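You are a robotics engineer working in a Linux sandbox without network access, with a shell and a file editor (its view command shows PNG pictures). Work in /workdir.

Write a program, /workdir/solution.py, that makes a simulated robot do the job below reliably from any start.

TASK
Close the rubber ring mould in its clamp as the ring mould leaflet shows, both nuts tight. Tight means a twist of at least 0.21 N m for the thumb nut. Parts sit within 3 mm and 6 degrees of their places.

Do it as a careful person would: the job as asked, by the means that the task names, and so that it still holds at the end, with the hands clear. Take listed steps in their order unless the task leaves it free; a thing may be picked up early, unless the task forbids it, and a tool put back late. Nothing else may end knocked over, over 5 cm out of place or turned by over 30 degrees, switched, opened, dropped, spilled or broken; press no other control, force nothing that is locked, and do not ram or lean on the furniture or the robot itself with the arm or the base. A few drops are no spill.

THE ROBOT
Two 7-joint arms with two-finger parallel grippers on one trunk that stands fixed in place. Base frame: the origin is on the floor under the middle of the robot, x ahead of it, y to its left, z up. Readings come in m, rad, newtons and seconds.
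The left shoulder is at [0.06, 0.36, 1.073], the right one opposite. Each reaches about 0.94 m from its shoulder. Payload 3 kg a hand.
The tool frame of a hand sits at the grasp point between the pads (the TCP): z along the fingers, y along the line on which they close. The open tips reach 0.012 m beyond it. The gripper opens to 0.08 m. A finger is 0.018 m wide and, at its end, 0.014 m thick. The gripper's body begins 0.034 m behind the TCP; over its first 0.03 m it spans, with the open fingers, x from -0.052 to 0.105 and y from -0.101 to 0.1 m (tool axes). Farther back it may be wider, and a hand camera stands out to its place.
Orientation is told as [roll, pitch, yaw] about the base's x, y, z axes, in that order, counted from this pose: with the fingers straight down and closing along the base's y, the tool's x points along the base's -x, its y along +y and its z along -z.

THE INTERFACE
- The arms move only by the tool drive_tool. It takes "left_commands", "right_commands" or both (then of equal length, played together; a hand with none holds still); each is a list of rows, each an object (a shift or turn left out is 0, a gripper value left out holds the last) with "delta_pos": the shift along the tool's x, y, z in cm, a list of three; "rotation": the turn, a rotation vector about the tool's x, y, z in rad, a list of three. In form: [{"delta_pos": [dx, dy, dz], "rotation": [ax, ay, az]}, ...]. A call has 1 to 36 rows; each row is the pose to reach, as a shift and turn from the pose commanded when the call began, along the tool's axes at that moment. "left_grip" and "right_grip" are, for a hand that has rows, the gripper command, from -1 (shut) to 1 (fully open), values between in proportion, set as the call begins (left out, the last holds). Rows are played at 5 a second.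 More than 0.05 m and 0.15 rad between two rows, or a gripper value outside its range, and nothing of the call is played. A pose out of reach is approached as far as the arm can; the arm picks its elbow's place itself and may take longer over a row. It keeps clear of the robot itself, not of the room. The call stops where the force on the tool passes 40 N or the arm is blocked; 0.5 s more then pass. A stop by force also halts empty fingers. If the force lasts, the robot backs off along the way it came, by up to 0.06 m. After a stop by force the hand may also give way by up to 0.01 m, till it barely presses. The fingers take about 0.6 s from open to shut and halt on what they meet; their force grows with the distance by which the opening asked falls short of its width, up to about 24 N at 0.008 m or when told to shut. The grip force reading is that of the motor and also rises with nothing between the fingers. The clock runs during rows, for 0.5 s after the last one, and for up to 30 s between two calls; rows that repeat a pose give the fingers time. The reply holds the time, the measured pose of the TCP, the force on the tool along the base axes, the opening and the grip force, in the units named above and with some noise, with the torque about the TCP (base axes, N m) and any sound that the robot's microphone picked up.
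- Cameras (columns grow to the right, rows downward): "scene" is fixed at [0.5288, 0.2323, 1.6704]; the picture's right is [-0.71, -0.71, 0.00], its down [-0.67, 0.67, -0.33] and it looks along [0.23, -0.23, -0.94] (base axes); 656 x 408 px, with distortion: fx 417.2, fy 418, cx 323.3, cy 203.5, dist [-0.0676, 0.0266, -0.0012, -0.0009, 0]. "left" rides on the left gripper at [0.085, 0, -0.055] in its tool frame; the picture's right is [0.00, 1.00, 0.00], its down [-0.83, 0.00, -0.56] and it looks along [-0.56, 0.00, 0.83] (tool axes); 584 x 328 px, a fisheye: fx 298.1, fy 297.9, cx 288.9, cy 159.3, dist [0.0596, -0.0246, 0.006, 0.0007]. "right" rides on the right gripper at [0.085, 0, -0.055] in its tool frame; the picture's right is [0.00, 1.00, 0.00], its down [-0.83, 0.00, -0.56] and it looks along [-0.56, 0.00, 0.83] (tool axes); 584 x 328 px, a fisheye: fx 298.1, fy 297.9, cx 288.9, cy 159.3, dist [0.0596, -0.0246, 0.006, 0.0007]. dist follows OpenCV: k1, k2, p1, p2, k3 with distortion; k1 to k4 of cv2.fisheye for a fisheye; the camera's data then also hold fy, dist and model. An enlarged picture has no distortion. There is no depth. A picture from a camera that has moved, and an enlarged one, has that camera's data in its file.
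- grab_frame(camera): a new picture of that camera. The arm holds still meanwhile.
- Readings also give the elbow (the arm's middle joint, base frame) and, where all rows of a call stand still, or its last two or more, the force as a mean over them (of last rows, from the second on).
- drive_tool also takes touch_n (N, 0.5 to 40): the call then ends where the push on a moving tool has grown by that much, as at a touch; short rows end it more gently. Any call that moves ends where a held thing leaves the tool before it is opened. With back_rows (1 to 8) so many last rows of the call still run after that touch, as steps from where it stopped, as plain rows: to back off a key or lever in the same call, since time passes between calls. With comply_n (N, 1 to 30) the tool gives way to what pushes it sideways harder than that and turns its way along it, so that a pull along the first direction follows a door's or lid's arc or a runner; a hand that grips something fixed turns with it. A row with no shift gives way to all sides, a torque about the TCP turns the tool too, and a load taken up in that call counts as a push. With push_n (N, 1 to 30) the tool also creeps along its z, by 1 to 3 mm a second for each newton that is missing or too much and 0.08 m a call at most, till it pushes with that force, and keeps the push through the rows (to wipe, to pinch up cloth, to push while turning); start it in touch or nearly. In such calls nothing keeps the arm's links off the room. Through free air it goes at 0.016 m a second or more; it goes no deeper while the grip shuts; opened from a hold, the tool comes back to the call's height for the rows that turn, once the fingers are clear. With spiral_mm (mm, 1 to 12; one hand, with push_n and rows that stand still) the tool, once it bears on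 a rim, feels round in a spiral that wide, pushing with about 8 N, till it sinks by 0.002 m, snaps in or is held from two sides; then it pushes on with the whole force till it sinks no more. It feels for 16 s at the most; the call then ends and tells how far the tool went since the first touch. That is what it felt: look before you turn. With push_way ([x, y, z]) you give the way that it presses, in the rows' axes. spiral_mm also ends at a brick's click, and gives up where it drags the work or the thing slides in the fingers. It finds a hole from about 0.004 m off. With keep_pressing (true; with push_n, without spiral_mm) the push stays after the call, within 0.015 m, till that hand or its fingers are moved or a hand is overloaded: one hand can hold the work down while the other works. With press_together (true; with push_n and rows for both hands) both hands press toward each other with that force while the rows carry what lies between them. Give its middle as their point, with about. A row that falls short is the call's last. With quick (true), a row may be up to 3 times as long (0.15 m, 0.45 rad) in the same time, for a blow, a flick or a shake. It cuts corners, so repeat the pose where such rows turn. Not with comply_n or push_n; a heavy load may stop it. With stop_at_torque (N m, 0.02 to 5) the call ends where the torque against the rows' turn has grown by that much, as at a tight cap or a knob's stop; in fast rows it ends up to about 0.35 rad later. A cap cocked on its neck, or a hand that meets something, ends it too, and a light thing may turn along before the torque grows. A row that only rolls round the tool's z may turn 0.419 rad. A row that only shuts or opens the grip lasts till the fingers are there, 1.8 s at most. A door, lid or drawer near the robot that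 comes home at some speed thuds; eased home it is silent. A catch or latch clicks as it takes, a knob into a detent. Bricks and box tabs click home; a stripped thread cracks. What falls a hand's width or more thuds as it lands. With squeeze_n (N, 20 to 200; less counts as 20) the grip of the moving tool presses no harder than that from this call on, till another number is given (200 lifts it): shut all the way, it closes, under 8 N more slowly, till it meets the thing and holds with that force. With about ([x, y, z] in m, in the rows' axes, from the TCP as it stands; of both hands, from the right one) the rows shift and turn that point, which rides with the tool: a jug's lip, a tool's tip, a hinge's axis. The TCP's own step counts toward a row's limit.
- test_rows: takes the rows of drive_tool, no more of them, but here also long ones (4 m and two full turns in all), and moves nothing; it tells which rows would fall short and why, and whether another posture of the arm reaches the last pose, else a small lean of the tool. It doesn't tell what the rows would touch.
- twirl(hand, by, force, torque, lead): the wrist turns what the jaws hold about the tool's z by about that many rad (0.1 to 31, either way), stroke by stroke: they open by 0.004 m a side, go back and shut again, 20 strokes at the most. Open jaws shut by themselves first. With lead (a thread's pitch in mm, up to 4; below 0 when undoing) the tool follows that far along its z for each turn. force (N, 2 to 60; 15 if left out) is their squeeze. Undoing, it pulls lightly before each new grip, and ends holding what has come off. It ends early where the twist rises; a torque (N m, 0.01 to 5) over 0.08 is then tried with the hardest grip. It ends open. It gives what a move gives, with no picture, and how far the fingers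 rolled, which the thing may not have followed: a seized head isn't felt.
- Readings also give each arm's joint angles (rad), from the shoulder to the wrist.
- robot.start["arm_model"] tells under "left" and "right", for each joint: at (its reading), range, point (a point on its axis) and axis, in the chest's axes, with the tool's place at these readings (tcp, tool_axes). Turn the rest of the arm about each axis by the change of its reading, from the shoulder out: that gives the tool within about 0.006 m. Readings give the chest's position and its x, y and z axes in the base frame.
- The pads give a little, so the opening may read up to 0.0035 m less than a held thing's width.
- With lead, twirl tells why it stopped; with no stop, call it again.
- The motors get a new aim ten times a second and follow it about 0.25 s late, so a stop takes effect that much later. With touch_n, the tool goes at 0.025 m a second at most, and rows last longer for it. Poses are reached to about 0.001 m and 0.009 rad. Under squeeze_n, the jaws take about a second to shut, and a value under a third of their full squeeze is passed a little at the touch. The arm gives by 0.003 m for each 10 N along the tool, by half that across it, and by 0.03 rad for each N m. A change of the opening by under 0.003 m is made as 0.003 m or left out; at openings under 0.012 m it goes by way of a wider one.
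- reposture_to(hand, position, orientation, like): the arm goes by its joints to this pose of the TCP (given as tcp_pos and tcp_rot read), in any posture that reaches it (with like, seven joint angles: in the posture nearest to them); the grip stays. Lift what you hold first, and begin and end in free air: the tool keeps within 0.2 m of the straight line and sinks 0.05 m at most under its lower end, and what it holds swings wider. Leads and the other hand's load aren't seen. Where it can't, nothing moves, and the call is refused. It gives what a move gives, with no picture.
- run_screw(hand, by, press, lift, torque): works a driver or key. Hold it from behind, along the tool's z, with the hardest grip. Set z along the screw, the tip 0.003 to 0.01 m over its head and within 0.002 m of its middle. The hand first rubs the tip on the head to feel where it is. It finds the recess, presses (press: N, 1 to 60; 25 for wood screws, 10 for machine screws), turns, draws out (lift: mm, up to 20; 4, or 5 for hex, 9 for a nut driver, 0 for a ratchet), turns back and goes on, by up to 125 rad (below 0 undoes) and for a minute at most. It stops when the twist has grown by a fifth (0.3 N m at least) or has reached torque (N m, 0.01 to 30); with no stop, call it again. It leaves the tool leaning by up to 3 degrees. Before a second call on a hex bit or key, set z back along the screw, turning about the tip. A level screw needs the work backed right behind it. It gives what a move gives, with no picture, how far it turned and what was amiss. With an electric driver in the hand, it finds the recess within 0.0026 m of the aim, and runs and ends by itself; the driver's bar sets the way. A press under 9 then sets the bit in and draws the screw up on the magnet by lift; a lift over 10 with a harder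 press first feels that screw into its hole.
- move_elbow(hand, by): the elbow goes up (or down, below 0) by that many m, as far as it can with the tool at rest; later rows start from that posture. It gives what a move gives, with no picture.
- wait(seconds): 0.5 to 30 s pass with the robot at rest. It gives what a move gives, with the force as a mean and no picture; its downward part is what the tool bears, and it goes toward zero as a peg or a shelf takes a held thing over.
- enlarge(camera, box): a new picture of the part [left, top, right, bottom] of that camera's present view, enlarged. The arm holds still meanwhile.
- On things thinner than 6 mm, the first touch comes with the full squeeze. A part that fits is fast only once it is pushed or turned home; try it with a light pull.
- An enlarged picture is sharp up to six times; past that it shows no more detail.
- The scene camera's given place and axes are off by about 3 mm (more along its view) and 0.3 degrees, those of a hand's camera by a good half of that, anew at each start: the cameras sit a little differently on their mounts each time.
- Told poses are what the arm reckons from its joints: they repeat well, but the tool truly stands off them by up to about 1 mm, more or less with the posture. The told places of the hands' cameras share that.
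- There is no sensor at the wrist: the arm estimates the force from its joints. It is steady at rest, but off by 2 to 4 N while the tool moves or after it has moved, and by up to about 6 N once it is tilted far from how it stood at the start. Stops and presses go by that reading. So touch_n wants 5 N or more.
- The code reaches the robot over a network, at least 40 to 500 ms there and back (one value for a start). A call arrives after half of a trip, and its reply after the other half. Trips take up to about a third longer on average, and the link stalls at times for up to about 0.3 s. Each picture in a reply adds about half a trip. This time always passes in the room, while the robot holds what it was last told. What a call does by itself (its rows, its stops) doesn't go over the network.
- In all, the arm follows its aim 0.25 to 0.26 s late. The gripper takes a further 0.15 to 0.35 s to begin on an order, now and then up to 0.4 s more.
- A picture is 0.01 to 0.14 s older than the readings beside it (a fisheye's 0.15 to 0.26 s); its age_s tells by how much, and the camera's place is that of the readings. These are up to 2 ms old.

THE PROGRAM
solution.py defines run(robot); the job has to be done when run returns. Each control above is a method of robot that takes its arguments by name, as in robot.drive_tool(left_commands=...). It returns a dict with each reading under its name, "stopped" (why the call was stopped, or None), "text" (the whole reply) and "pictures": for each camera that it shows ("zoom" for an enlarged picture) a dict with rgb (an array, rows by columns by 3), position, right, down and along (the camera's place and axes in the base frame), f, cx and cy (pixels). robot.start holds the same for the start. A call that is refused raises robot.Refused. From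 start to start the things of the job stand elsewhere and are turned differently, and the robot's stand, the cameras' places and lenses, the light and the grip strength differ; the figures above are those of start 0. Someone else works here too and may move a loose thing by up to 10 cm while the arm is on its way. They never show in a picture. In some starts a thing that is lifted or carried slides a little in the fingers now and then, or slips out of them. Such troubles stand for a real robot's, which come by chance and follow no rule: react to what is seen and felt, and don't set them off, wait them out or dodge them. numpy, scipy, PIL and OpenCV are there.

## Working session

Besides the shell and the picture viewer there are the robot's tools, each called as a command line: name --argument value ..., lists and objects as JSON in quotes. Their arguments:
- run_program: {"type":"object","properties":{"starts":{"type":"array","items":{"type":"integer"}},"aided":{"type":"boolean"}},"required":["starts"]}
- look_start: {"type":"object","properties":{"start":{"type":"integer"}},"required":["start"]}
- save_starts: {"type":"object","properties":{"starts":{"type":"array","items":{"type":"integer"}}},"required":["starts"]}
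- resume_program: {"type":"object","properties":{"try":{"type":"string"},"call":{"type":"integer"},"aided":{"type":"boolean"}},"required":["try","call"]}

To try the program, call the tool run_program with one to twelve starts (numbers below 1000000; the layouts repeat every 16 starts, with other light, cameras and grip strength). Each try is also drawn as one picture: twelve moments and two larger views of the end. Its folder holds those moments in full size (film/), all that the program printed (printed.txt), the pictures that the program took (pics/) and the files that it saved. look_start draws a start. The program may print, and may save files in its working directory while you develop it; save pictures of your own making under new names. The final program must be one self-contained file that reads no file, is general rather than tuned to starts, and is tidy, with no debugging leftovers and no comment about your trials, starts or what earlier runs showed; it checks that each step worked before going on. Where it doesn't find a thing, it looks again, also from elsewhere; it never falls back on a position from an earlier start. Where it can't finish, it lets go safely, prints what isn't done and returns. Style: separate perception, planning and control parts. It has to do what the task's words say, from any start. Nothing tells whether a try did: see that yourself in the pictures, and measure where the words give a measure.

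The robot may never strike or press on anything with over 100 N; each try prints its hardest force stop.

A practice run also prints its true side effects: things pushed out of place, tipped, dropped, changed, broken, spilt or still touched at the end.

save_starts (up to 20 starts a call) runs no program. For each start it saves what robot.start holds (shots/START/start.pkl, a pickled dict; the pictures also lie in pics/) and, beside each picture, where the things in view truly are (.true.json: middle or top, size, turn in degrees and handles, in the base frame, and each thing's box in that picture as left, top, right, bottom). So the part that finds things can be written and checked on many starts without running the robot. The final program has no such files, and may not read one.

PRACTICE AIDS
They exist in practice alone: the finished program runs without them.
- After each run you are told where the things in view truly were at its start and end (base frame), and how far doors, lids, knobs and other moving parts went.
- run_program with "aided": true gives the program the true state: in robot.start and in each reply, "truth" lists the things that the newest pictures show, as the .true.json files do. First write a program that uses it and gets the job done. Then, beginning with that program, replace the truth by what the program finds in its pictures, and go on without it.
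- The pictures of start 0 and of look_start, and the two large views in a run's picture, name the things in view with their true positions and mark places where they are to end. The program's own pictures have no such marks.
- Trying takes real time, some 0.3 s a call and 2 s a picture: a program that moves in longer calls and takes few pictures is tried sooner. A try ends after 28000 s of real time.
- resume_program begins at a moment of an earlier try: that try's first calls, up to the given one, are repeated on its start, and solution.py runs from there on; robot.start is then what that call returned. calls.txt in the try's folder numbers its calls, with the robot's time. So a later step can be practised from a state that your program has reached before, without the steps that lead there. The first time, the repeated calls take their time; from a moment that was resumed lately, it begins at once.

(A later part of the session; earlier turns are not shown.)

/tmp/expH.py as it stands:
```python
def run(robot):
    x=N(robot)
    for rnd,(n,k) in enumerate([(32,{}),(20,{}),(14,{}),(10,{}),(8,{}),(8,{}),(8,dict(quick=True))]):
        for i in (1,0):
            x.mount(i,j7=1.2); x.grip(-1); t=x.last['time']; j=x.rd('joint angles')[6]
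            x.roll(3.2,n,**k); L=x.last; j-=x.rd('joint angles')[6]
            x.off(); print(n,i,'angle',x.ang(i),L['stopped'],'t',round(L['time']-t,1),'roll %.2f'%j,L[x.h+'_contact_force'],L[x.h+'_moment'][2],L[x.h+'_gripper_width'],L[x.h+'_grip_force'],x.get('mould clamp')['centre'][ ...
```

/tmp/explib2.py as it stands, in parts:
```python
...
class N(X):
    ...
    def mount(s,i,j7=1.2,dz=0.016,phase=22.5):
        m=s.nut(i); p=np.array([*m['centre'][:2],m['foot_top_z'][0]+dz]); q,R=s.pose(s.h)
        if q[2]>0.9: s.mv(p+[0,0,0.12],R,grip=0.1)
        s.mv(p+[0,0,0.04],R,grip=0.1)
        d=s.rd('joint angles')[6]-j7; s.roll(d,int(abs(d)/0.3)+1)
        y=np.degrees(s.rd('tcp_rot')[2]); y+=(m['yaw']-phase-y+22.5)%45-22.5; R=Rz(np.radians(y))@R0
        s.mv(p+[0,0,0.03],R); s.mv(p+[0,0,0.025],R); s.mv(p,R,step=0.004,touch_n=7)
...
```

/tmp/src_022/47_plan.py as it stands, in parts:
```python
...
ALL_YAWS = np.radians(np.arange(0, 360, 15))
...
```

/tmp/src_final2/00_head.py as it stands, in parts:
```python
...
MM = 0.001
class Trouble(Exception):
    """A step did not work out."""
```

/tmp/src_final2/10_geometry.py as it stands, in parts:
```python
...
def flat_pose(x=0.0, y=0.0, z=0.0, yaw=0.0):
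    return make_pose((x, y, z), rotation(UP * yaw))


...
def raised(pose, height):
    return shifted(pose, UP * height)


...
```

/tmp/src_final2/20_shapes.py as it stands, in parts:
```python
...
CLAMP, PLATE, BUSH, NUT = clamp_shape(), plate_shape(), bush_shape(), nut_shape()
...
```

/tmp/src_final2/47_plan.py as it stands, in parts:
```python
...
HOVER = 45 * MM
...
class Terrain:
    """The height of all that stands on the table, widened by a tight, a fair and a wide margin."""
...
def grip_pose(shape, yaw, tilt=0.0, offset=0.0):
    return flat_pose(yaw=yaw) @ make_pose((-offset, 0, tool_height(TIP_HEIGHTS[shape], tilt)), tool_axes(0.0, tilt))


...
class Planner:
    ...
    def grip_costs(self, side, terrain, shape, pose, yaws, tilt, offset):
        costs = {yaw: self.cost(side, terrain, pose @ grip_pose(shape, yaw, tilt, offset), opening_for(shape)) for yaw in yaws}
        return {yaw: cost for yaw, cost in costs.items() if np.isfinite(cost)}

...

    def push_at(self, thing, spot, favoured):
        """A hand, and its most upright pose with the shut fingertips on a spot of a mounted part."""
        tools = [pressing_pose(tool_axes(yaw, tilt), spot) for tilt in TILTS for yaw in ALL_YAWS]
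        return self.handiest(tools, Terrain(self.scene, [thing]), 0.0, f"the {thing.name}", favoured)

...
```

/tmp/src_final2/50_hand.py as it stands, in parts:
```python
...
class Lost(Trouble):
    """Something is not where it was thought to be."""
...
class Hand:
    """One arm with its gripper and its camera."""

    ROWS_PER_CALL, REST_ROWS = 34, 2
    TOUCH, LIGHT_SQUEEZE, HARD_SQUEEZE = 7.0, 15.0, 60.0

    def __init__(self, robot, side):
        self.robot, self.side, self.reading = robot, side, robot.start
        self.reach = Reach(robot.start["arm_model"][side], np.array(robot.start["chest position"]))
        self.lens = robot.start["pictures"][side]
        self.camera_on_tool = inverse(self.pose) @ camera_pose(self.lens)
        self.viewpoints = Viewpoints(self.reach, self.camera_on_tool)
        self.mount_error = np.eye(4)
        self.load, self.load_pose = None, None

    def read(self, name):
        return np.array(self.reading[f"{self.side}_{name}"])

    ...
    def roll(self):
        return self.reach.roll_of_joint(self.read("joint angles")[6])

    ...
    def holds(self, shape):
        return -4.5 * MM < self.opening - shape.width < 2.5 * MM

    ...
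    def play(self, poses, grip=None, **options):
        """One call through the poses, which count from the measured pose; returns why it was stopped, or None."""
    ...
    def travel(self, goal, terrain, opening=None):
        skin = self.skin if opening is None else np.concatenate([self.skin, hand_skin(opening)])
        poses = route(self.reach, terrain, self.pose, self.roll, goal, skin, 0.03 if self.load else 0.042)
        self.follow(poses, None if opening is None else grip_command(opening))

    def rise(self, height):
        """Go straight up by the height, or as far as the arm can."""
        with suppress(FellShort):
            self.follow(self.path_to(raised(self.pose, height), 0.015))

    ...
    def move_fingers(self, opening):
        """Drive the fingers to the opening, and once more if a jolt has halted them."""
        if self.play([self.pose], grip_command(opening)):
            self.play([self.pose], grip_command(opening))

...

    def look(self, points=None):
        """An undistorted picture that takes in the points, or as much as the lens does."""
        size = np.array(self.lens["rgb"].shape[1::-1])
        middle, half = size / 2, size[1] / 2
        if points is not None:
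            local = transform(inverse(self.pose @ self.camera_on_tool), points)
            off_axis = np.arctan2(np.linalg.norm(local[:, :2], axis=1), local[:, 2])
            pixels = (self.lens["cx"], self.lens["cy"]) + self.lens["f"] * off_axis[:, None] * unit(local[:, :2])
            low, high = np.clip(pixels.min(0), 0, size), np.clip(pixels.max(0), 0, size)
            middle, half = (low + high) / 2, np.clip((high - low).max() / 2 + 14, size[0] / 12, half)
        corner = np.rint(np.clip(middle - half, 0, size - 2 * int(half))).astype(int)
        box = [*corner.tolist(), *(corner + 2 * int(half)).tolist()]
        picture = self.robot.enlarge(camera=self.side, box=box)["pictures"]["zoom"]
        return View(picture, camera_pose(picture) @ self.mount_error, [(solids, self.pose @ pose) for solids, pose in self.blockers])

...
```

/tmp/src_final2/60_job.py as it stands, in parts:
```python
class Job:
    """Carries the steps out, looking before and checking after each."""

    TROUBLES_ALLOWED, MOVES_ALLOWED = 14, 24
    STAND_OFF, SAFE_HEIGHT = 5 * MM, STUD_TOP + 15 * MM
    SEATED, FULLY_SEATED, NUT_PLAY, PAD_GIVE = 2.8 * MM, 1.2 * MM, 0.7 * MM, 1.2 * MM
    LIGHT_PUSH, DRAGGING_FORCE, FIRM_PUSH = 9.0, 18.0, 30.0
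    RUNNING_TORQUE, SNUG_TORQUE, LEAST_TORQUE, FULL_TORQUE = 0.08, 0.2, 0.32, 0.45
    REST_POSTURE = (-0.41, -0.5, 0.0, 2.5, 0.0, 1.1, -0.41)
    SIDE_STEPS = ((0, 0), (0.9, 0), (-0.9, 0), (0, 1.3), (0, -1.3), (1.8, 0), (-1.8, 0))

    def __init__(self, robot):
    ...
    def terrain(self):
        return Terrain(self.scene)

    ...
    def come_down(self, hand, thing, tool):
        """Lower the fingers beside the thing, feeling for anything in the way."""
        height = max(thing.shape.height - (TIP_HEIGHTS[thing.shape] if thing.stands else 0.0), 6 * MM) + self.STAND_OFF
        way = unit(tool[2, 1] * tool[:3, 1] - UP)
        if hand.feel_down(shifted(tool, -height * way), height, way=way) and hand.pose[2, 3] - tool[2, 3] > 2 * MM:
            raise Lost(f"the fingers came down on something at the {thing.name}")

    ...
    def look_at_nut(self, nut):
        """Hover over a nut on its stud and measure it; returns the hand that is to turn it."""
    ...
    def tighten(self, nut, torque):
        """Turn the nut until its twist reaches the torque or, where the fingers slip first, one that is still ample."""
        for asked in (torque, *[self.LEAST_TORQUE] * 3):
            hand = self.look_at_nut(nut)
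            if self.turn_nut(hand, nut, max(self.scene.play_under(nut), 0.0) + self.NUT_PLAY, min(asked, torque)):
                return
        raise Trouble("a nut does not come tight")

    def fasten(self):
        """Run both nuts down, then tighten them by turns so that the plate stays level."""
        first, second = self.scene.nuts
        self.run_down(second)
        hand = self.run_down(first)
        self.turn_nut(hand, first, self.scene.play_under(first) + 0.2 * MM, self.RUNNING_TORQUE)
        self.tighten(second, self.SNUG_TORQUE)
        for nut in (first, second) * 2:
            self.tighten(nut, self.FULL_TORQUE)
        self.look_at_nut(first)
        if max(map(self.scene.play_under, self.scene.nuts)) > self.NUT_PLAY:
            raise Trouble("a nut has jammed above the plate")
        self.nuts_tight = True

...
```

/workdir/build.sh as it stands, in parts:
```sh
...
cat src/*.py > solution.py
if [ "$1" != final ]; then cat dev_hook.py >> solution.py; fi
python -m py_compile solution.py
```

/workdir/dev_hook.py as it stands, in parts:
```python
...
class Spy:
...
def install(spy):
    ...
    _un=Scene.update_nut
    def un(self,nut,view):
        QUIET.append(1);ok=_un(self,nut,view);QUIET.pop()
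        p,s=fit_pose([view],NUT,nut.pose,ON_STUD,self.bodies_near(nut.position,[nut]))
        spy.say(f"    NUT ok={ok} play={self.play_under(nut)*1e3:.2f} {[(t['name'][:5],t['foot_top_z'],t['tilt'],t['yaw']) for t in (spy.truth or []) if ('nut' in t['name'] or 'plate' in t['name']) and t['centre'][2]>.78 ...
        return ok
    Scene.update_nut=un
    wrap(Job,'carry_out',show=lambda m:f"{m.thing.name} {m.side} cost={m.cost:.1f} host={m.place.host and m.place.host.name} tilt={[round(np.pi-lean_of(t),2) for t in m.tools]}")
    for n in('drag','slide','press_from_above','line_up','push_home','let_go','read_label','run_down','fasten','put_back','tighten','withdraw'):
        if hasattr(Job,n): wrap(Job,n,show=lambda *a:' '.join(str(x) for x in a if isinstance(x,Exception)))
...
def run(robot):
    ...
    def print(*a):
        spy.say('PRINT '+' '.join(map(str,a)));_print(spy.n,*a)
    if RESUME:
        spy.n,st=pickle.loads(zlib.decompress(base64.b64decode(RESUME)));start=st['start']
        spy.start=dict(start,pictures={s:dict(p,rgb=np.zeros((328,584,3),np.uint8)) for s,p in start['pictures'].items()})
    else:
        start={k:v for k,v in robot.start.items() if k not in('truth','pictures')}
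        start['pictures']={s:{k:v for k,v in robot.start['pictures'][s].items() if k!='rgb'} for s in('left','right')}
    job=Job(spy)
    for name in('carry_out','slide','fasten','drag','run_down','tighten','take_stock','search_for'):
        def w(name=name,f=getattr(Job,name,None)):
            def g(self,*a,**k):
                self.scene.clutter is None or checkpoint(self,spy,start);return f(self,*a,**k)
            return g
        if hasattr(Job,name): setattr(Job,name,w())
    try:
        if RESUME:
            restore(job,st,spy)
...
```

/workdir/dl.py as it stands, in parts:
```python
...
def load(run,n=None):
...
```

```bash
cd /workdir; grep -n "def roll_of_joint" -A4 src/*.py; sed -i "s/d=s.rd('joint angles')\[6\]-j7/d=s.rd('joint angles')[6]*(1 if s.h=='left' else -1)-j7/" /tmp/explib2.py; cat explib.py /tmp/explib2.py /tmp/expH.py > solution.py; python -m py_compile solution.py
```

```text
src/45_arm.py:23:    def roll_of_joint(self, angle):
src/45_arm.py-24-        return self.roll_zero + self.roll_sense * angle
src/45_arm.py-25-
src/45_arm.py-26-    def _forearm(self, pose):
src/45_arm.py-27-        """Roughly the forearm's direction, with the elbow up."""
```

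resume_program --try "057_start163" --call 358 --aided true

```text
start 163: the program ran to its end; ended at 1581 s after 142 calls; force stops 0; side effects: none; picture: runs/070_start163/film.png
truly, at the start (base frame, m): mould clamp middle [0.559, -0.043, 0.776], turned 38.0 degrees; yellow mould half middle [0.479, 0.184, 0.748], turned -167.0 degrees; pink mould half middle [0.632, -0.213, 0.748], turned 62.0 degrees; pressure plate middle [0.608, 0.179, 0.744], turned 179.0 degrees; slim brass core middle [0.396, -0.037, 0.751], turned -170.0 degrees; stout brass core middle [0.689, -0.122, 0.751], turned 23.0 degrees; brass sprue bush middle [0.703, -0.001, 0.757], turned 166.0 degrees; thumb nut middle [0.564, 0.09, 0.747], turned 109.0 degrees; thumb nut middle [0.519, -0.217, 0.747], turned 164.0 degrees; bush block middle [0.67, 0.09, 0.75], turned -90.0 degrees; black case middle [0.53, 0.26, 0.749], turned -94.0 degrees; orange case middle [0.62, 0.255, 0.749], turned -82.0 degrees; white card box right front ear middle [0.483, 0.342, 0.741], turned to -0.0 degrees (shut 90.0, open 0.0); white card box right side middle [0.568, 0.342, 0.741], turned to 0.0 degrees (shut 90.0, open 0.0); white card box right back ear middle [0.651, 0.342, 0.741], turned to 0.0 degrees (shut 90.0, open 0.0)
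truly, at the end (base frame, m): mould clamp middle [0.553, -0.047, 0.776], turned 31.0 degrees; yellow mould half middle [0.554, -0.047, 0.76], turned 31.0 degrees; pink mould half middle [0.554, -0.046, 0.776], turned 31.0 degrees; pressure plate middle [0.554, -0.046, 0.788], turned 31.0 degrees; brass sprue bush middle [0.563, -0.061, 0.789], turned 168.0 degrees; thumb nut middle [0.505, -0.076, 0.799], turned -31.0 degrees; thumb nut middle [0.601, -0.018, 0.799], turned 39.0 degrees; bush block middle [0.67, 0.09, 0.75], turned -90.0 degrees; white card box inner wall middle [0.436, 0.45, 0.741], turned to 0.0 degrees (shut 90.0, open 0.0); white card box wall top middle [0.46, 0.45, 0.741], turned to -0.0 degrees (shut 90.0, open 0.0); black case middle [0.53, 0.26, 0.749], turned -94.0 degrees; white card box front wall middle [0.485, 0.45, 0.741], turned to -0.0 degrees (shut 90.0, open 0.0); white card box left front ear middle [0.483, 0.558, 0.741], turned to -0.0 degrees (shut 90.0, open 0.0); orange case middle [0.62, 0.255, 0.749], turned -82.0 degrees; white card box right front ear middle [0.483, 0.342, 0.741], turned to -0.0 degrees (shut 90.0, open 0.0); red case middle [0.53, 0.64, 0.749], turned -85.0 degrees
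truly, parts that move: white card box right front ear turns from 90 (shut) to 0 (open) degrees: -0 at the start, -0 to -0 on the way, -0 at the end; white card box right side turns from 90 (shut) to 0 (open) degrees: 0 at the start, 0 to 0 on the way, 0 at the end; white card box right back ear turns from 90 (shut) to 0 (open) degrees: 0 at the start, 0 to 0 on the way, 0 at the end; white card box inner wall turns from 90 (shut) to 0 (open) degrees: 0 at the start, 0 to 0 on the way, 0 at the end; white card box wall top turns from 90 (shut) to 0 (open) degrees: -0 at the start, -0 to -0 on the way, -0 at the end; white card box front wall turns from 90 (shut) to 0 (open) degrees: -0 at the start, -0 to -0 on the way, -0 at the end; white card box left front ear turns from 90 (shut) to 0 (open) degrees: -0 at the start, -0 to -0 on the way, -0 at the end; white card box left side turns from 90 (shut) to 0 (open) degrees: 0 at the start, 0 to 0 on the way, 0 at the end
32 1 angle -35 None t 7.4 roll -2.92 [-2.8, -2.1, -1.5] 0.27 0.0287 34.9 [0.557, -0.043] 37.0 []
32 0 angle -15 None t 7.2 roll -2.70 [-1.1, 0.2, -0.4] -0.06 0.0287 35.1 [0.556, -0.044] 36.0 []
20 1 angle -40 None t 4.9 roll -2.75 [-2.3, -0.6, -0.4] -0.2 0.0275 35.2 [0.556, -0.044] 36.0 []
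20 0 angle -15 None t 4.9 roll -2.78 [-6.7, -3.1, 2.4] 0.68 0.0274 35.4 [0.556, -0.044] 35.0 []
14 1 angle -41 None t 3.7 roll -2.82 [3.6, 1.1, -0.2] 0.28 0.0272 35.1 [0.556, -0.044] 35.0 []
14 0 angle -16 None t 3.6 roll -2.78 [-0.4, 2.3, -0.2] 0.22 0.0274 35.0 [0.555, -0.044] 35.0 []
10 1 angle -44 None t 2.8 roll -2.83 [0.7, -1.1, 0.8] -0.16 0.0274 35.0 [0.555, -0.045] 34.0 []
10 0 angle -15 None t 3.8 roll -2.80 [-5.6, -2.0, 0.5] 0.08 0.0274 34.2 [0.555, -0.045] 33.0 []
8 1 angle -44 None t 2.5 roll -2.86 [-4.6, -1.1, 3.9] -0.09 0.0274 34.7 [0.555, -0.046] 33.0 []
8 0 angle -16 None t 2.4 roll -2.80 [0.4, 1.3, -3.2] 0.28 0.0274 35.1 [0.554, -0.046] 33.0 []
8 1 angle -46 None t 2.5 roll -2.88 [-0.1, -0.3, -1.1] -0.04 0.0274 35.0 [0.554, -0.046] 33.0 []
8 0 angle -15 None t 2.5 roll -2.83 [-4.6, -1.1, -0.8] 0.2 0.0274 34.8 [0.554, -0.046] 32.0 []
8 1 angle -61 None t 2.6 roll -2.91 [2.7, 0.9, -0.5] -0.08 0.0287 35.1 [0.554, -0.047] 32.0 []
8 0 angle -15 None t 2.4 roll -2.83 [-7.8, -3.0, 5.0] 0.17 0.0274 34.0 [0.553, -0.047] 31.0 []
```

```bash
cd /workdir; ./build.sh final; cmp solution.py /tmp/solution_final2.py && echo restored; cat src/45_arm.py
```

```text
restored
# ======================================================================================
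# Planning
# ======================================================================================

class Reach:
    """What one arm can reach, and the paths of its tool."""

    STRETCH_MARGIN = 0.009
    ROLL_MARGIN = 0.25

    def __init__(self, model, chest):
        points = np.array(model["point"]) + chest
        axes = np.array(model["axis"])
        start = make_pose(np.array(model["tcp"]) + chest, np.array(model["tool_axes"]).T)
        wrist = transform(inverse(start), points[5])
        self.shoulder = points[0]
        self.stretch = np.linalg.norm(points[3] - points[0]) + np.linalg.norm(points[5] - points[3])
        self.wrist_back, self.wrist_aside = -wrist[2], np.hypot(*wrist[:2])
        self.roll_sense = -np.sign(axes[6] @ start[:3, 2])
        self.roll_zero = heading_of(wrist) - self.roll_sense * model["at"][6]
        self.roll_range = np.sort(self.roll_of_joint(np.array(model["range"][6])))

    def roll_of_joint(self, angle):
        return self.roll_zero + self.roll_sense * angle

    def _forearm(self, pose):
        """Roughly the forearm's direction, with the elbow up."""
        return unit(unit(pose[:3, 3] - self.wrist_back * pose[:3, 2] - self.shoulder) - 0.25 * UP)

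    def _outward(self, pose):
        """The direction from the wrist to the tool's axis."""
        forearm, along = self._forearm(pose), pose[:3, 2]
        return unit(forearm - (forearm @ along) * along)

    def bend(self, pose):
        """The angle by which the tool points more steeply down than the forearm."""
        forearm, along = self._forearm(pose), pose[:3, 2]
        return np.arccos(forearm @ along) * np.sign(forearm[2] - along[2] + 0.2)

    def slack(self, pose):
        """How much farther the arm could still stretch at this pose."""
        wrist = pose[:3, 3] - self.wrist_back * pose[:3, 2] - self.wrist_aside * self._outward(pose)
        return self.stretch - self.STRETCH_MARGIN - np.linalg.norm(wrist - self.shoulder)

    def roll(self, pose):
        """The last joint's turn at this pose, counted anticlockwise from above."""
        outward = self._outward(pose) @ pose[:3, :3]
        middle = self.roll_range.mean()
        return middle + wrapped(heading_of(-outward) - middle)

    def roll_slack(self, pose):
        roll = self.roll(pose)
        return min(roll - self.roll_range[0], self.roll_range[1] - roll) - self.ROLL_MARGIN

    def allows(self, pose):
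        return self.slack(pose) > 0 and self.roll_slack(pose) > 0

    def _swing_and_twist(self, pose, roll):
        swing = swing_between(-UP, pose[:3, 2])
        twist = yaw_of(rotation(-swing) @ pose[:3, :3] @ FINGERS_DOWN)
        expected = heading_of(pose[:3, 3] - self.shoulder) + roll
        return np.append(swing, expected + wrapped(twist - expected))

    def path(self, start, roll, end, step, turn_step=0.12):
        """Poses from start, where the wrist has the given roll, to end; they ease in and out and roll the way that it allows."""
        travel = end[:3, 3] - start[:3, 3]
        slight = is_near(start, raised(end, -travel[2]), 0.03, 0.15)
        first, last = self._swing_and_twist(start, roll), self._swing_and_twist(end, roll if slight else self.roll(end))
        length = max(np.linalg.norm(travel) / step, np.linalg.norm(last - first) / turn_step)
        count = int(np.ceil(length)) + (2 if length > 2 else 0) or 1
        pace = np.minimum(1, np.minimum(np.arange(count) + 1, count - np.arange(count)) / 3) if length > 2 else np.ones(count)
        pace = pace if pace.sum() >= length else np.insert(pace, count // 2, 1.0)
        poses = []
        for share in np.cumsum(pace) / pace.sum():
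            turn = first + share * (last - first)
            poses.append(make_pose(start[:3, 3] + share * travel, rotation(turn[:3]) @ tool_axes(turn[3])))
        return poses
```

```bash
cd /workdir; sed -n 10,150p src/47_plan.py; grep -n "def grip_costs" -A32 src/47_plan.py; grep -n "def handiest" -A16 src/47_plan.py; grep -n "def tool_cost" -A16 src/47_plan.py; sed -n 1,90p src/10_geometry.py
```

```text
DRAG_HEIGHTS = (2 * MM, BASE_TOP + 2 * MM, RIB_TOP + 2 * MM)


@lru_cache
def hand_skin(opening):
    """Points on the hand in the tool's frame; all but the fingers are drawn a little too large."""
    fingers = [solid.skin(5 * MM) for solid in hand_solids(opening) if all(solid is not part for part in HAND_BODY)]
    return np.concatenate(fingers + [solid.grown(3 * MM).skin(9 * MM) for solid in HAND_BODY + [HAND_CAMERA]])


class Terrain:
    """The height of all that stands on the table, widened by a tight, a fair and a wide margin."""

    def __init__(self, scene, without=()):
        heights = np.zeros(Grid.SHAPE, np.float32)
        skins = [transform(pose, solid.skin(1.0)) for solids, pose in scene.bodies(without) for solid in solids]
        for skin in sorted(skins, key=lambda points: points[:, 2].max()):
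            Grid.paint(heights, skin, float(skin[:, 2].max() - scene.table))
        self.heights, self.table = np.maximum(heights, scene.clutter), scene.table
        self.room = Grid.depth_inside((self.heights == 0) & scene.bare)
        sunk = np.where(self.heights > 0, self.heights, np.float32(-3 * MM))
        self.levels = [cv2.dilate(sunk, cv2.getStructuringElement(cv2.MORPH_ELLIPSE, (size, size))) for size in (3, 7, 13)]

    def clearances(self, points):
        cells = Grid.cells(points)
        return np.array([(points[:, 2] - level[cells]).min() for level in self.levels]) - self.table

    def engulfs(self, points):
        return bool((points[..., 2] < self.table + self.heights[Grid.cells(points)]).any())

    def room_around(self, shape, pose):
        """How wide a strip of bare table would lie around the part at this pose."""
        return float(self.room[Grid.cells(transform(pose, shape.footprint))].min())


def pose_cost(reach, terrain, tool, skin):
    """Low for an upright pose well within reach and clear of everything, infinite for one that cannot be taken."""
    slack, roll_slack, lean = reach.slack(tool), reach.roll_slack(tool), np.pi - lean_of(tool)
    if slack < 0 or roll_slack < 0 or (lean > 0.7 and reach.bend(tool) < 0.45):
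        return np.inf
    touching = terrain.clearances(transform(tool, skin)) < 0.5 * MM
    if touching[0]:
        return np.inf
    strain = 10 * max(0.0, 0.05 - slack) + 200 * max(0.0, 0.012 - slack) + 0.5 * max(0.0, 1 - roll_slack)
    return 1.5 * touching[1] + 0.5 * touching[2] + strain + lean


def route(reach, terrain, start, roll, goal, skin, step):
    """Poses that rise as far as needed, cross over all things, and come down on the goal."""
    for level in np.arange(min(start[2, 3], goal[2, 3]), terrain.table + 0.36, 10 * MM):
        first, last = (raised(pose, max(0.0, level - pose[2, 3])) for pose in (start, goal))
        if all(terrain.clearances(transform(pose, skin))[2] > 10 * MM for pose in [first] + reach.path(first, roll, last, 12 * MM, 0.1)):
            corners = [start, first, last, goal]
            return [pose for a, b in zip(corners, corners[1:]) if not np.allclose(a, b) for pose in reach.path(a, roll, b, step)]
    return reach.path(start, roll, goal, step)


def sweep(start, end, step=4 * MM, turn_step=0.05):
    """Flat poses, in small steps, along which a thing slides from start to end."""
    shift, turn = end[:3, 3] - start[:3, 3], wrapped(yaw_of(end) - yaw_of(start))
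    count = int(max(np.linalg.norm(shift) / step, abs(turn) / turn_step)) + 1
    return [shifted(start, share * shift) @ flat_pose(yaw=share * turn) for share in np.linspace(0, 1, count + 1)[1:]]


@dataclass
class Place:
    """Where a part is to go: a pose on a host, or on the table. It may first catch as high as entry above it.

    It may be let go as high as loose_fit, to settle by its weight, or as high as push_fit, to be pressed in from above.
    """

    offset: np.ndarray
    host: Thing = None
    entry: float = 0.0
    loose_fit: float = 0.0
    push_fit: float = 0.0

    @property
    def pose(self):
        return self.offset if self.host is None else self.host.pose @ self.offset


@dataclass
class Move:
    """One pick and place, or a slide along the table; grip is the tool's pose in the part's frame."""

    side: str
    thing: Thing
    grip: np.ndarray
    place: Place
    cost: float
    slides: bool = False

    @property
    def shape(self):
        return as_gripped(self.thing.shape, self.grip)

    @property
    def tools(self):
        return [self.thing.pose @ self.grip, self.place.pose @ self.grip]


@dataclass
class Drag:
    """The fingertips are set down behind a thing, at the tool pose start, and draw it along the table by shift."""

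    side: str
    thing: Thing
    start: np.ndarray
    opening: float
    shift: np.ndarray
    cost: float

    @property
    def tools(self):
        return [self.start]


@dataclass
class Turn:
    """A part's turn in the job as foreseen: its place, what will stand around then, and the move that does it."""

    thing: Thing
    place: Place
    terrain: Terrain
    move: Move


def assembly_steps(scene):
    """The parts and their places, in the leaflet's order."""
    sunk = HALF_HEIGHT - BORE_DEPTH
    return [(scene.yellow, Place(flat_pose(z=BASE_TOP), scene.clamp, RIB_TOP - BASE_TOP)),
            (scene.stout, Place(flat_pose(*STOUT_BORE, sunk), scene.yellow, BORE_DEPTH)),
            (scene.slim, Place(flat_pose(*SLIM_BORE, sunk), scene.yellow, BORE_DEPTH)),
            (scene.pink, Place(flat_pose(z=HALF_HEIGHT), scene.yellow, STOUT.height - BORE_DEPTH)),
            (scene.plate, Place(flat_pose(z=PLATE_TOP - PLATE_HEIGHT), scene.clamp, STUD_TOP - PLATE_TOP + PLATE_HEIGHT, loose_fit=20 * MM)),
            *[(nut, Place(flat_pose(*stud, THREAD_START), scene.clamp, STUD_TOP - THREAD_START)) for nut, stud in zip(scene.nuts, STUDS)],
            (scene.bush, Place(flat_pose(*SPRUE, HALF_HEIGHT + PLATE_HEIGHT - STEM_LENGTH), scene.pink, STEM_LENGTH, push_fit=9 * MM))]


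def tool_height(tips, tilt):
257:    def grip_costs(self, side, terrain, shape, pose, yaws, tilt, offset):
258-        costs = {yaw: self.cost(side, terrain, pose @ grip_pose(shape, yaw, tilt, offset), opening_for(shape)) for yaw in yaws}
259-        return {yaw: cost for yaw, cost in costs.items() if np.isfinite(cost)}
260-
261-    def move_to(self, thing, place, terrain):
262-        """The best single pick and place that takes the thing there, or None."""
263-        shape = thing.shape
264-        any_turn = shape.period < np.pi
265-        tilts = TILTS[:1] if shape is NUT and place.host else TILTS
266-        best = None
267-        for tilt, offset, side in itertools.product(tilts, GRIP_OFFSETS.get(shape, (0.0,)), self.reaches):
268-            base = (6 if any_turn else 12) * abs(tilt) + 50 * abs(offset)
269-            if best and base >= best.cost:
270-                continue
271-            picks = self.grip_costs(side, terrain, shape, thing.pose, grip_yaws(shape), tilt, offset)
272-            puts = picks and self.grip_costs(side, terrain, shape, place.pose, ALL_YAWS if any_turn else (0.0, np.pi), tilt, offset)
273-            for (pick_yaw, pick_cost), (put_yaw, put_cost) in itertools.product(picks.items(), puts.items()):
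274-                if any_turn or abs(wrapped(put_yaw - pick_yaw, shape.period)) < 0.01:
275-                    turn = abs(wrapped(yaw_of(place.pose) + put_yaw - yaw_of(thing.pose) - pick_yaw))
276-                    cost = base + pick_cost + put_cost + 0.1 * turn
277-                    if best is None or cost < best.cost:
278-                        turned = replace(place, offset=place.offset @ flat_pose(yaw=put_yaw - pick_yaw))
279-                        best = Move(side, thing, grip_pose(shape, pick_yaw, tilt, offset), turned, cost)
280-        return best
281-
282-    def foresee(self):
283-        """Play the rest of the job through; returns each remaining part's turn."""
284-        turns = []
285-        with self.scene.supposing():
286-            for thing, place in assembly_steps(self.scene):
287-                if thing not in self.scene.mounted:
288-                    terrain = Terrain(self.scene, [thing])
289-                    fixed = replace(place, host=Thing(place.host.shape, place.host.pose))
248:    def handiest(self, tools, terrain, opening, aim, favoured=None):
249-        """The hand and the tool pose that cost least, earlier poses being preferred."""
250-        options = [(self.cost(side, terrain, tool, opening) + 0.005 * rank + 0.15 * (side != favoured), side, rank)
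251-                   for rank, tool in enumerate(tools) for side in self.reaches]
252-        cost, side, rank = min(options, default=(np.inf, None, None))
253-        if not np.isfinite(cost):
254-            raise Trouble(f"{aim} is out of reach")
255-        return side, tools[rank]
256-
257-    def grip_costs(self, side, terrain, shape, pose, yaws, tilt, offset):
258-        costs = {yaw: self.cost(side, terrain, pose @ grip_pose(shape, yaw, tilt, offset), opening_for(shape)) for yaw in yaws}
259-        return {yaw: cost for yaw, cost in costs.items() if np.isfinite(cost)}
260-
261-    def move_to(self, thing, place, terrain):
262-        """The best single pick and place that takes the thing there, or None."""
263-        shape = thing.shape
264-        any_turn = shape.period < np.pi
# ======================================================================================
# Geometry
# ======================================================================================

UP = np.array([0.0, 0.0, 1.0])
FINGERS_DOWN = np.diag([-1.0, 1.0, -1.0])
ALL_YAWS = np.radians(np.arange(0, 360, 15))


def rotation(vector):
    return Rotation.from_rotvec(vector).as_matrix()


def rotation_vector(matrix):
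    return Rotation.from_matrix(matrix[:3, :3]).as_rotvec()


def make_pose(position=(0, 0, 0), axes=np.eye(3)):
    pose = np.eye(4)
    pose[:3, :3] = axes
    pose[:3, 3] = position
    return pose


def flat_pose(x=0.0, y=0.0, z=0.0, yaw=0.0):
    return make_pose((x, y, z), rotation(UP * yaw))


def tool_axes(yaw, tilt=0.0):
    """Fingers down, turned by yaw, then tipped away from the camera's side by tilt."""
    return rotation(UP * yaw) @ rotation([0, -tilt, 0]) @ FINGERS_DOWN


def inverse(pose):
    return make_pose(-pose[:3, :3].T @ pose[:3, 3], pose[:3, :3].T)


def transform(pose, points):
    return np.asarray(points) @ pose[:3, :3].T + pose[:3, 3]


def shifted(pose, shift):
    return make_pose(pose[:3, 3] + shift, pose[:3, :3])


def raised(pose, height):
    return shifted(pose, UP * height)


def nudged(pose, step):
    """The pose shifted by step[:3] and turned about its own origin by step[3:]."""
    return make_pose(pose[:3, 3] + step[:3], rotation(step[3:]) @ pose[:3, :3])


def yaw_of(pose):
    return float(np.arctan2(pose[1, 0], pose[0, 0]))


def lean_of(pose):
    return float(np.arccos(np.clip(pose[2, 2], -1, 1)))


def is_upright(pose):
    return pose[2, 2] > 0.5


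def heading_of(direction):
    return float(np.arctan2(direction[1], direction[0]))


def wrapped(angle, period=2 * np.pi):
    return (angle + period / 2) % period - period / 2


def unit(vectors):
    return vectors / np.maximum(np.linalg.norm(vectors, axis=-1, keepdims=True), 1e-12)


def swing_between(start, end):
    """The rotation vector of the shortest turn that takes one direction to another."""
    axis = np.cross(start, end)
    return unit(axis) * np.arctan2(np.linalg.norm(axis), start @ end)


def pose_difference(target, pose):
    return np.concatenate([target[:3, 3] - pose[:3, 3], rotation_vector(target[:3, :3] @ pose[:3, :3].T)])


def is_near(pose, other, distance, angle):
    return np.abs(pose[:3, 3] - other[:3, 3]).max() < distance and np.abs(pose_difference(pose, other)[3:]).max() < angle
```

```bash
cd /workdir; python - <<'E'
import re
def sub(path,old,new):
    s=open(path).read(); assert s.count(old)==1,(path,old); open(path,'w').write(s.replace(old,new))
sub('src/47_plan.py','''    def push_at(self, thing, spot, favoured):''','''    def wringing_stroke(self, side, nut):
        """The pose at a nut from which the hand can roll farthest clockwise, up to half a turn, and that angle."""
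        reach, pose = self.reaches[side], flat_pose(*nut.position)
        costs = self.grip_costs(side, Terrain(self.scene, [nut]), NUT, pose, ALL_YAWS, 0.0, 0.0)
        yaws = sorted(ALL_YAWS, key=lambda yaw: -reach.roll(pose @ grip_pose(NUT, yaw)))
        half_turns = [yaws[first:first + len(yaws) // 2 + 1] for first in range(len(yaws))]
        strokes = [list(itertools.takewhile(lambda yaw: yaw in costs, half_turn)) for half_turn in half_turns]
        best = max(strokes, key=lambda stroke: (len(stroke), -sum(costs[yaw] for yaw in stroke)))
        if len(best) <= len(yaws) // 4:
            raise Trouble("there is no room to turn a nut")
        return pose @ grip_pose(NUT, best[0]), ALL_YAWS[len(best) - 1]

    def push_at(self, thing, spot, favoured):''')
sub('src/50_hand.py','''    def look(self, points=None):''','''    def wring(self, angle):
        """Roll briskly clockwise with the hardest grip on a nut; returns whether the fingers ended up riding over its corners."""
        clear, openings = self.opening, []
        self.move_fingers(0.0)
        if not self.holds(NUT):
            raise Lost("the fingers did not close on a nut")
        for turn in (angle - sum(self.FEELING_ROLLS), *self.FEELING_ROLLS):
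            count = int(np.ceil(turn / self.BRISK_ROLL))
            self.play([self.pose @ flat_pose(yaw=turn * (row + 1) / count) for row in range(count)])
            openings.append(self.opening)
        self.move_fingers(clear)
        return np.ptp(openings) > self.CORNER_RISE

    def look(self, points=None):''')
sub('src/50_hand.py','''    TOUCH, LIGHT_SQUEEZE, HARD_SQUEEZE = 7.0, 15.0, 60.0
''','''    TOUCH, LIGHT_SQUEEZE, HARD_SQUEEZE = 7.0, 15.0, 60.0
    BRISK_ROLL, FEELING_ROLLS, CORNER_RISE = 0.3, (0.2,) * 4, 0.7 * MM
''')
sub('src/60_job.py','''    def fasten(self):
        """Run both nuts down, then tighten them by turns so that the plate stays level."""''','''    def wring(self, nut):
        """Turn the nut on, past any rough spot, until the hardest grip slips round it."""
        for _ in range(4):
            hand = self.look_at_nut(nut)
            tool, angle = self.planner.wringing_stroke(hand.side, nut)
            hand.travel(raised(tool, HOVER), self.terrain())
            self.come_down(hand, nut, tool)
            slipped = hand.wring(angle)
            hand.rise(HOVER)
            if slipped:
                return
        raise Trouble("a nut does not come tight")

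    def fasten(self):
        """Run both nuts down, tighten them by turns so that the plate stays level, and try the twist of each."""''')
sub('src/60_job.py','''        for nut in (first, second) * 2:
            self.tighten(nut, self.FULL_TORQUE)
        self.look_at_nut(first)
        if max(map(self.scene.play_under, self.scene.nuts)) > self.NUT_PLAY:''','''        for nut in (second, first) * self.WRINGING_ROUNDS:
            self.wring(nut)
        for nut in (second, first):
            self.tighten(nut, self.FULL_TORQUE)
        self.look_at_nut(first)
        if max(map(self.scene.play_under, self.scene.nuts)) > 2 * self.NUT_PLAY:''')
sub('src/60_job.py','''    TROUBLES_ALLOWED, MOVES_ALLOWED = 14, 24''','''    TROUBLES_ALLOWED, MOVES_ALLOWED, WRINGING_ROUNDS = 14, 24, 3''')
sub('dev_hook.py',"'put_back','tighten','withdraw')","'put_back','tighten','wring','withdraw')")
sub('dev_hook.py',"'run_down','tighten','take_stock'","'run_down','tighten','wring','take_stock'")
E
grep -n "def update_nut" -A22 src/38_scene.py; grep -n "def play_under" -A5 src/38_scene.py; python - <<'E'
import pickle
s=pickle.load(open('/workdir/shots/0/start.pkl','rb'))
for h in('left','right'): print(s['arm_model'][h]['range'][6])
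E
./build.sh
```

```text
293:    def update_nut(self, nut, view):
294-        """Find how high a nut stands on its stud; returns whether the view bears it out."""
295-        stud = min((transform(self.clamp.pose, (*stud, 0.0)) for stud in STUDS), key=lambda foot: np.linalg.norm(foot - nut.position))
296-        others = self.bodies_near(nut.position, [nut])
297-        fits = [fit_pose([view], NUT, flat_pose(*stud + UP * height, yaw), ON_STUD, others)
298-                for height in np.linspace(PLATE_TOP, THREAD_START, 4) for yaw in look_alike_turns(NUT)]
299-        pose, support = max(fits, key=lambda fit: fit[1])
300-        if support > FAIR_SUPPORT:
301-            nut.pose = pose
302-        return support > FAIR_SUPPORT
303-
304-    def play_under(self, nut):
305-        """The gap between a nut and the plate."""
306-        return nut.position[2] - self.plate.position[2] - PLATE_HEIGHT
307-
308-    def label_share(self, view, side):
309-        """How much of one long side of the clamp shows paper, where bare steel mirrors the table; None if hidden."""
310-        points = transform(self.clamp.pose, [(x * MM, side * 45.3 * MM, z * MM) for x in range(-40, 41, 2) for z in (4, 5.5, 7)])
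311-        points = points[view.clear_of(points, self.bodies_near(self.clamp.position, [self.clamp]))]
312-        if len(points) < 50:
313-            return None
314-        return 1 - float(view.sample(view.project(points), view.colours["table"].astype(np.float32)).mean())
304:    def play_under(self, nut):
305-        """The gap between a nut and the plate."""
306-        return nut.position[2] - self.plate.position[2] - PLATE_HEIGHT
307-
308-    def label_share(self, view, side):
309-        """How much of one long side of the clamp shows paper, where bare steel mirrors the table; None if hidden."""
[-3.64774, 2.07694]
[-3.64774, 2.07694]
```

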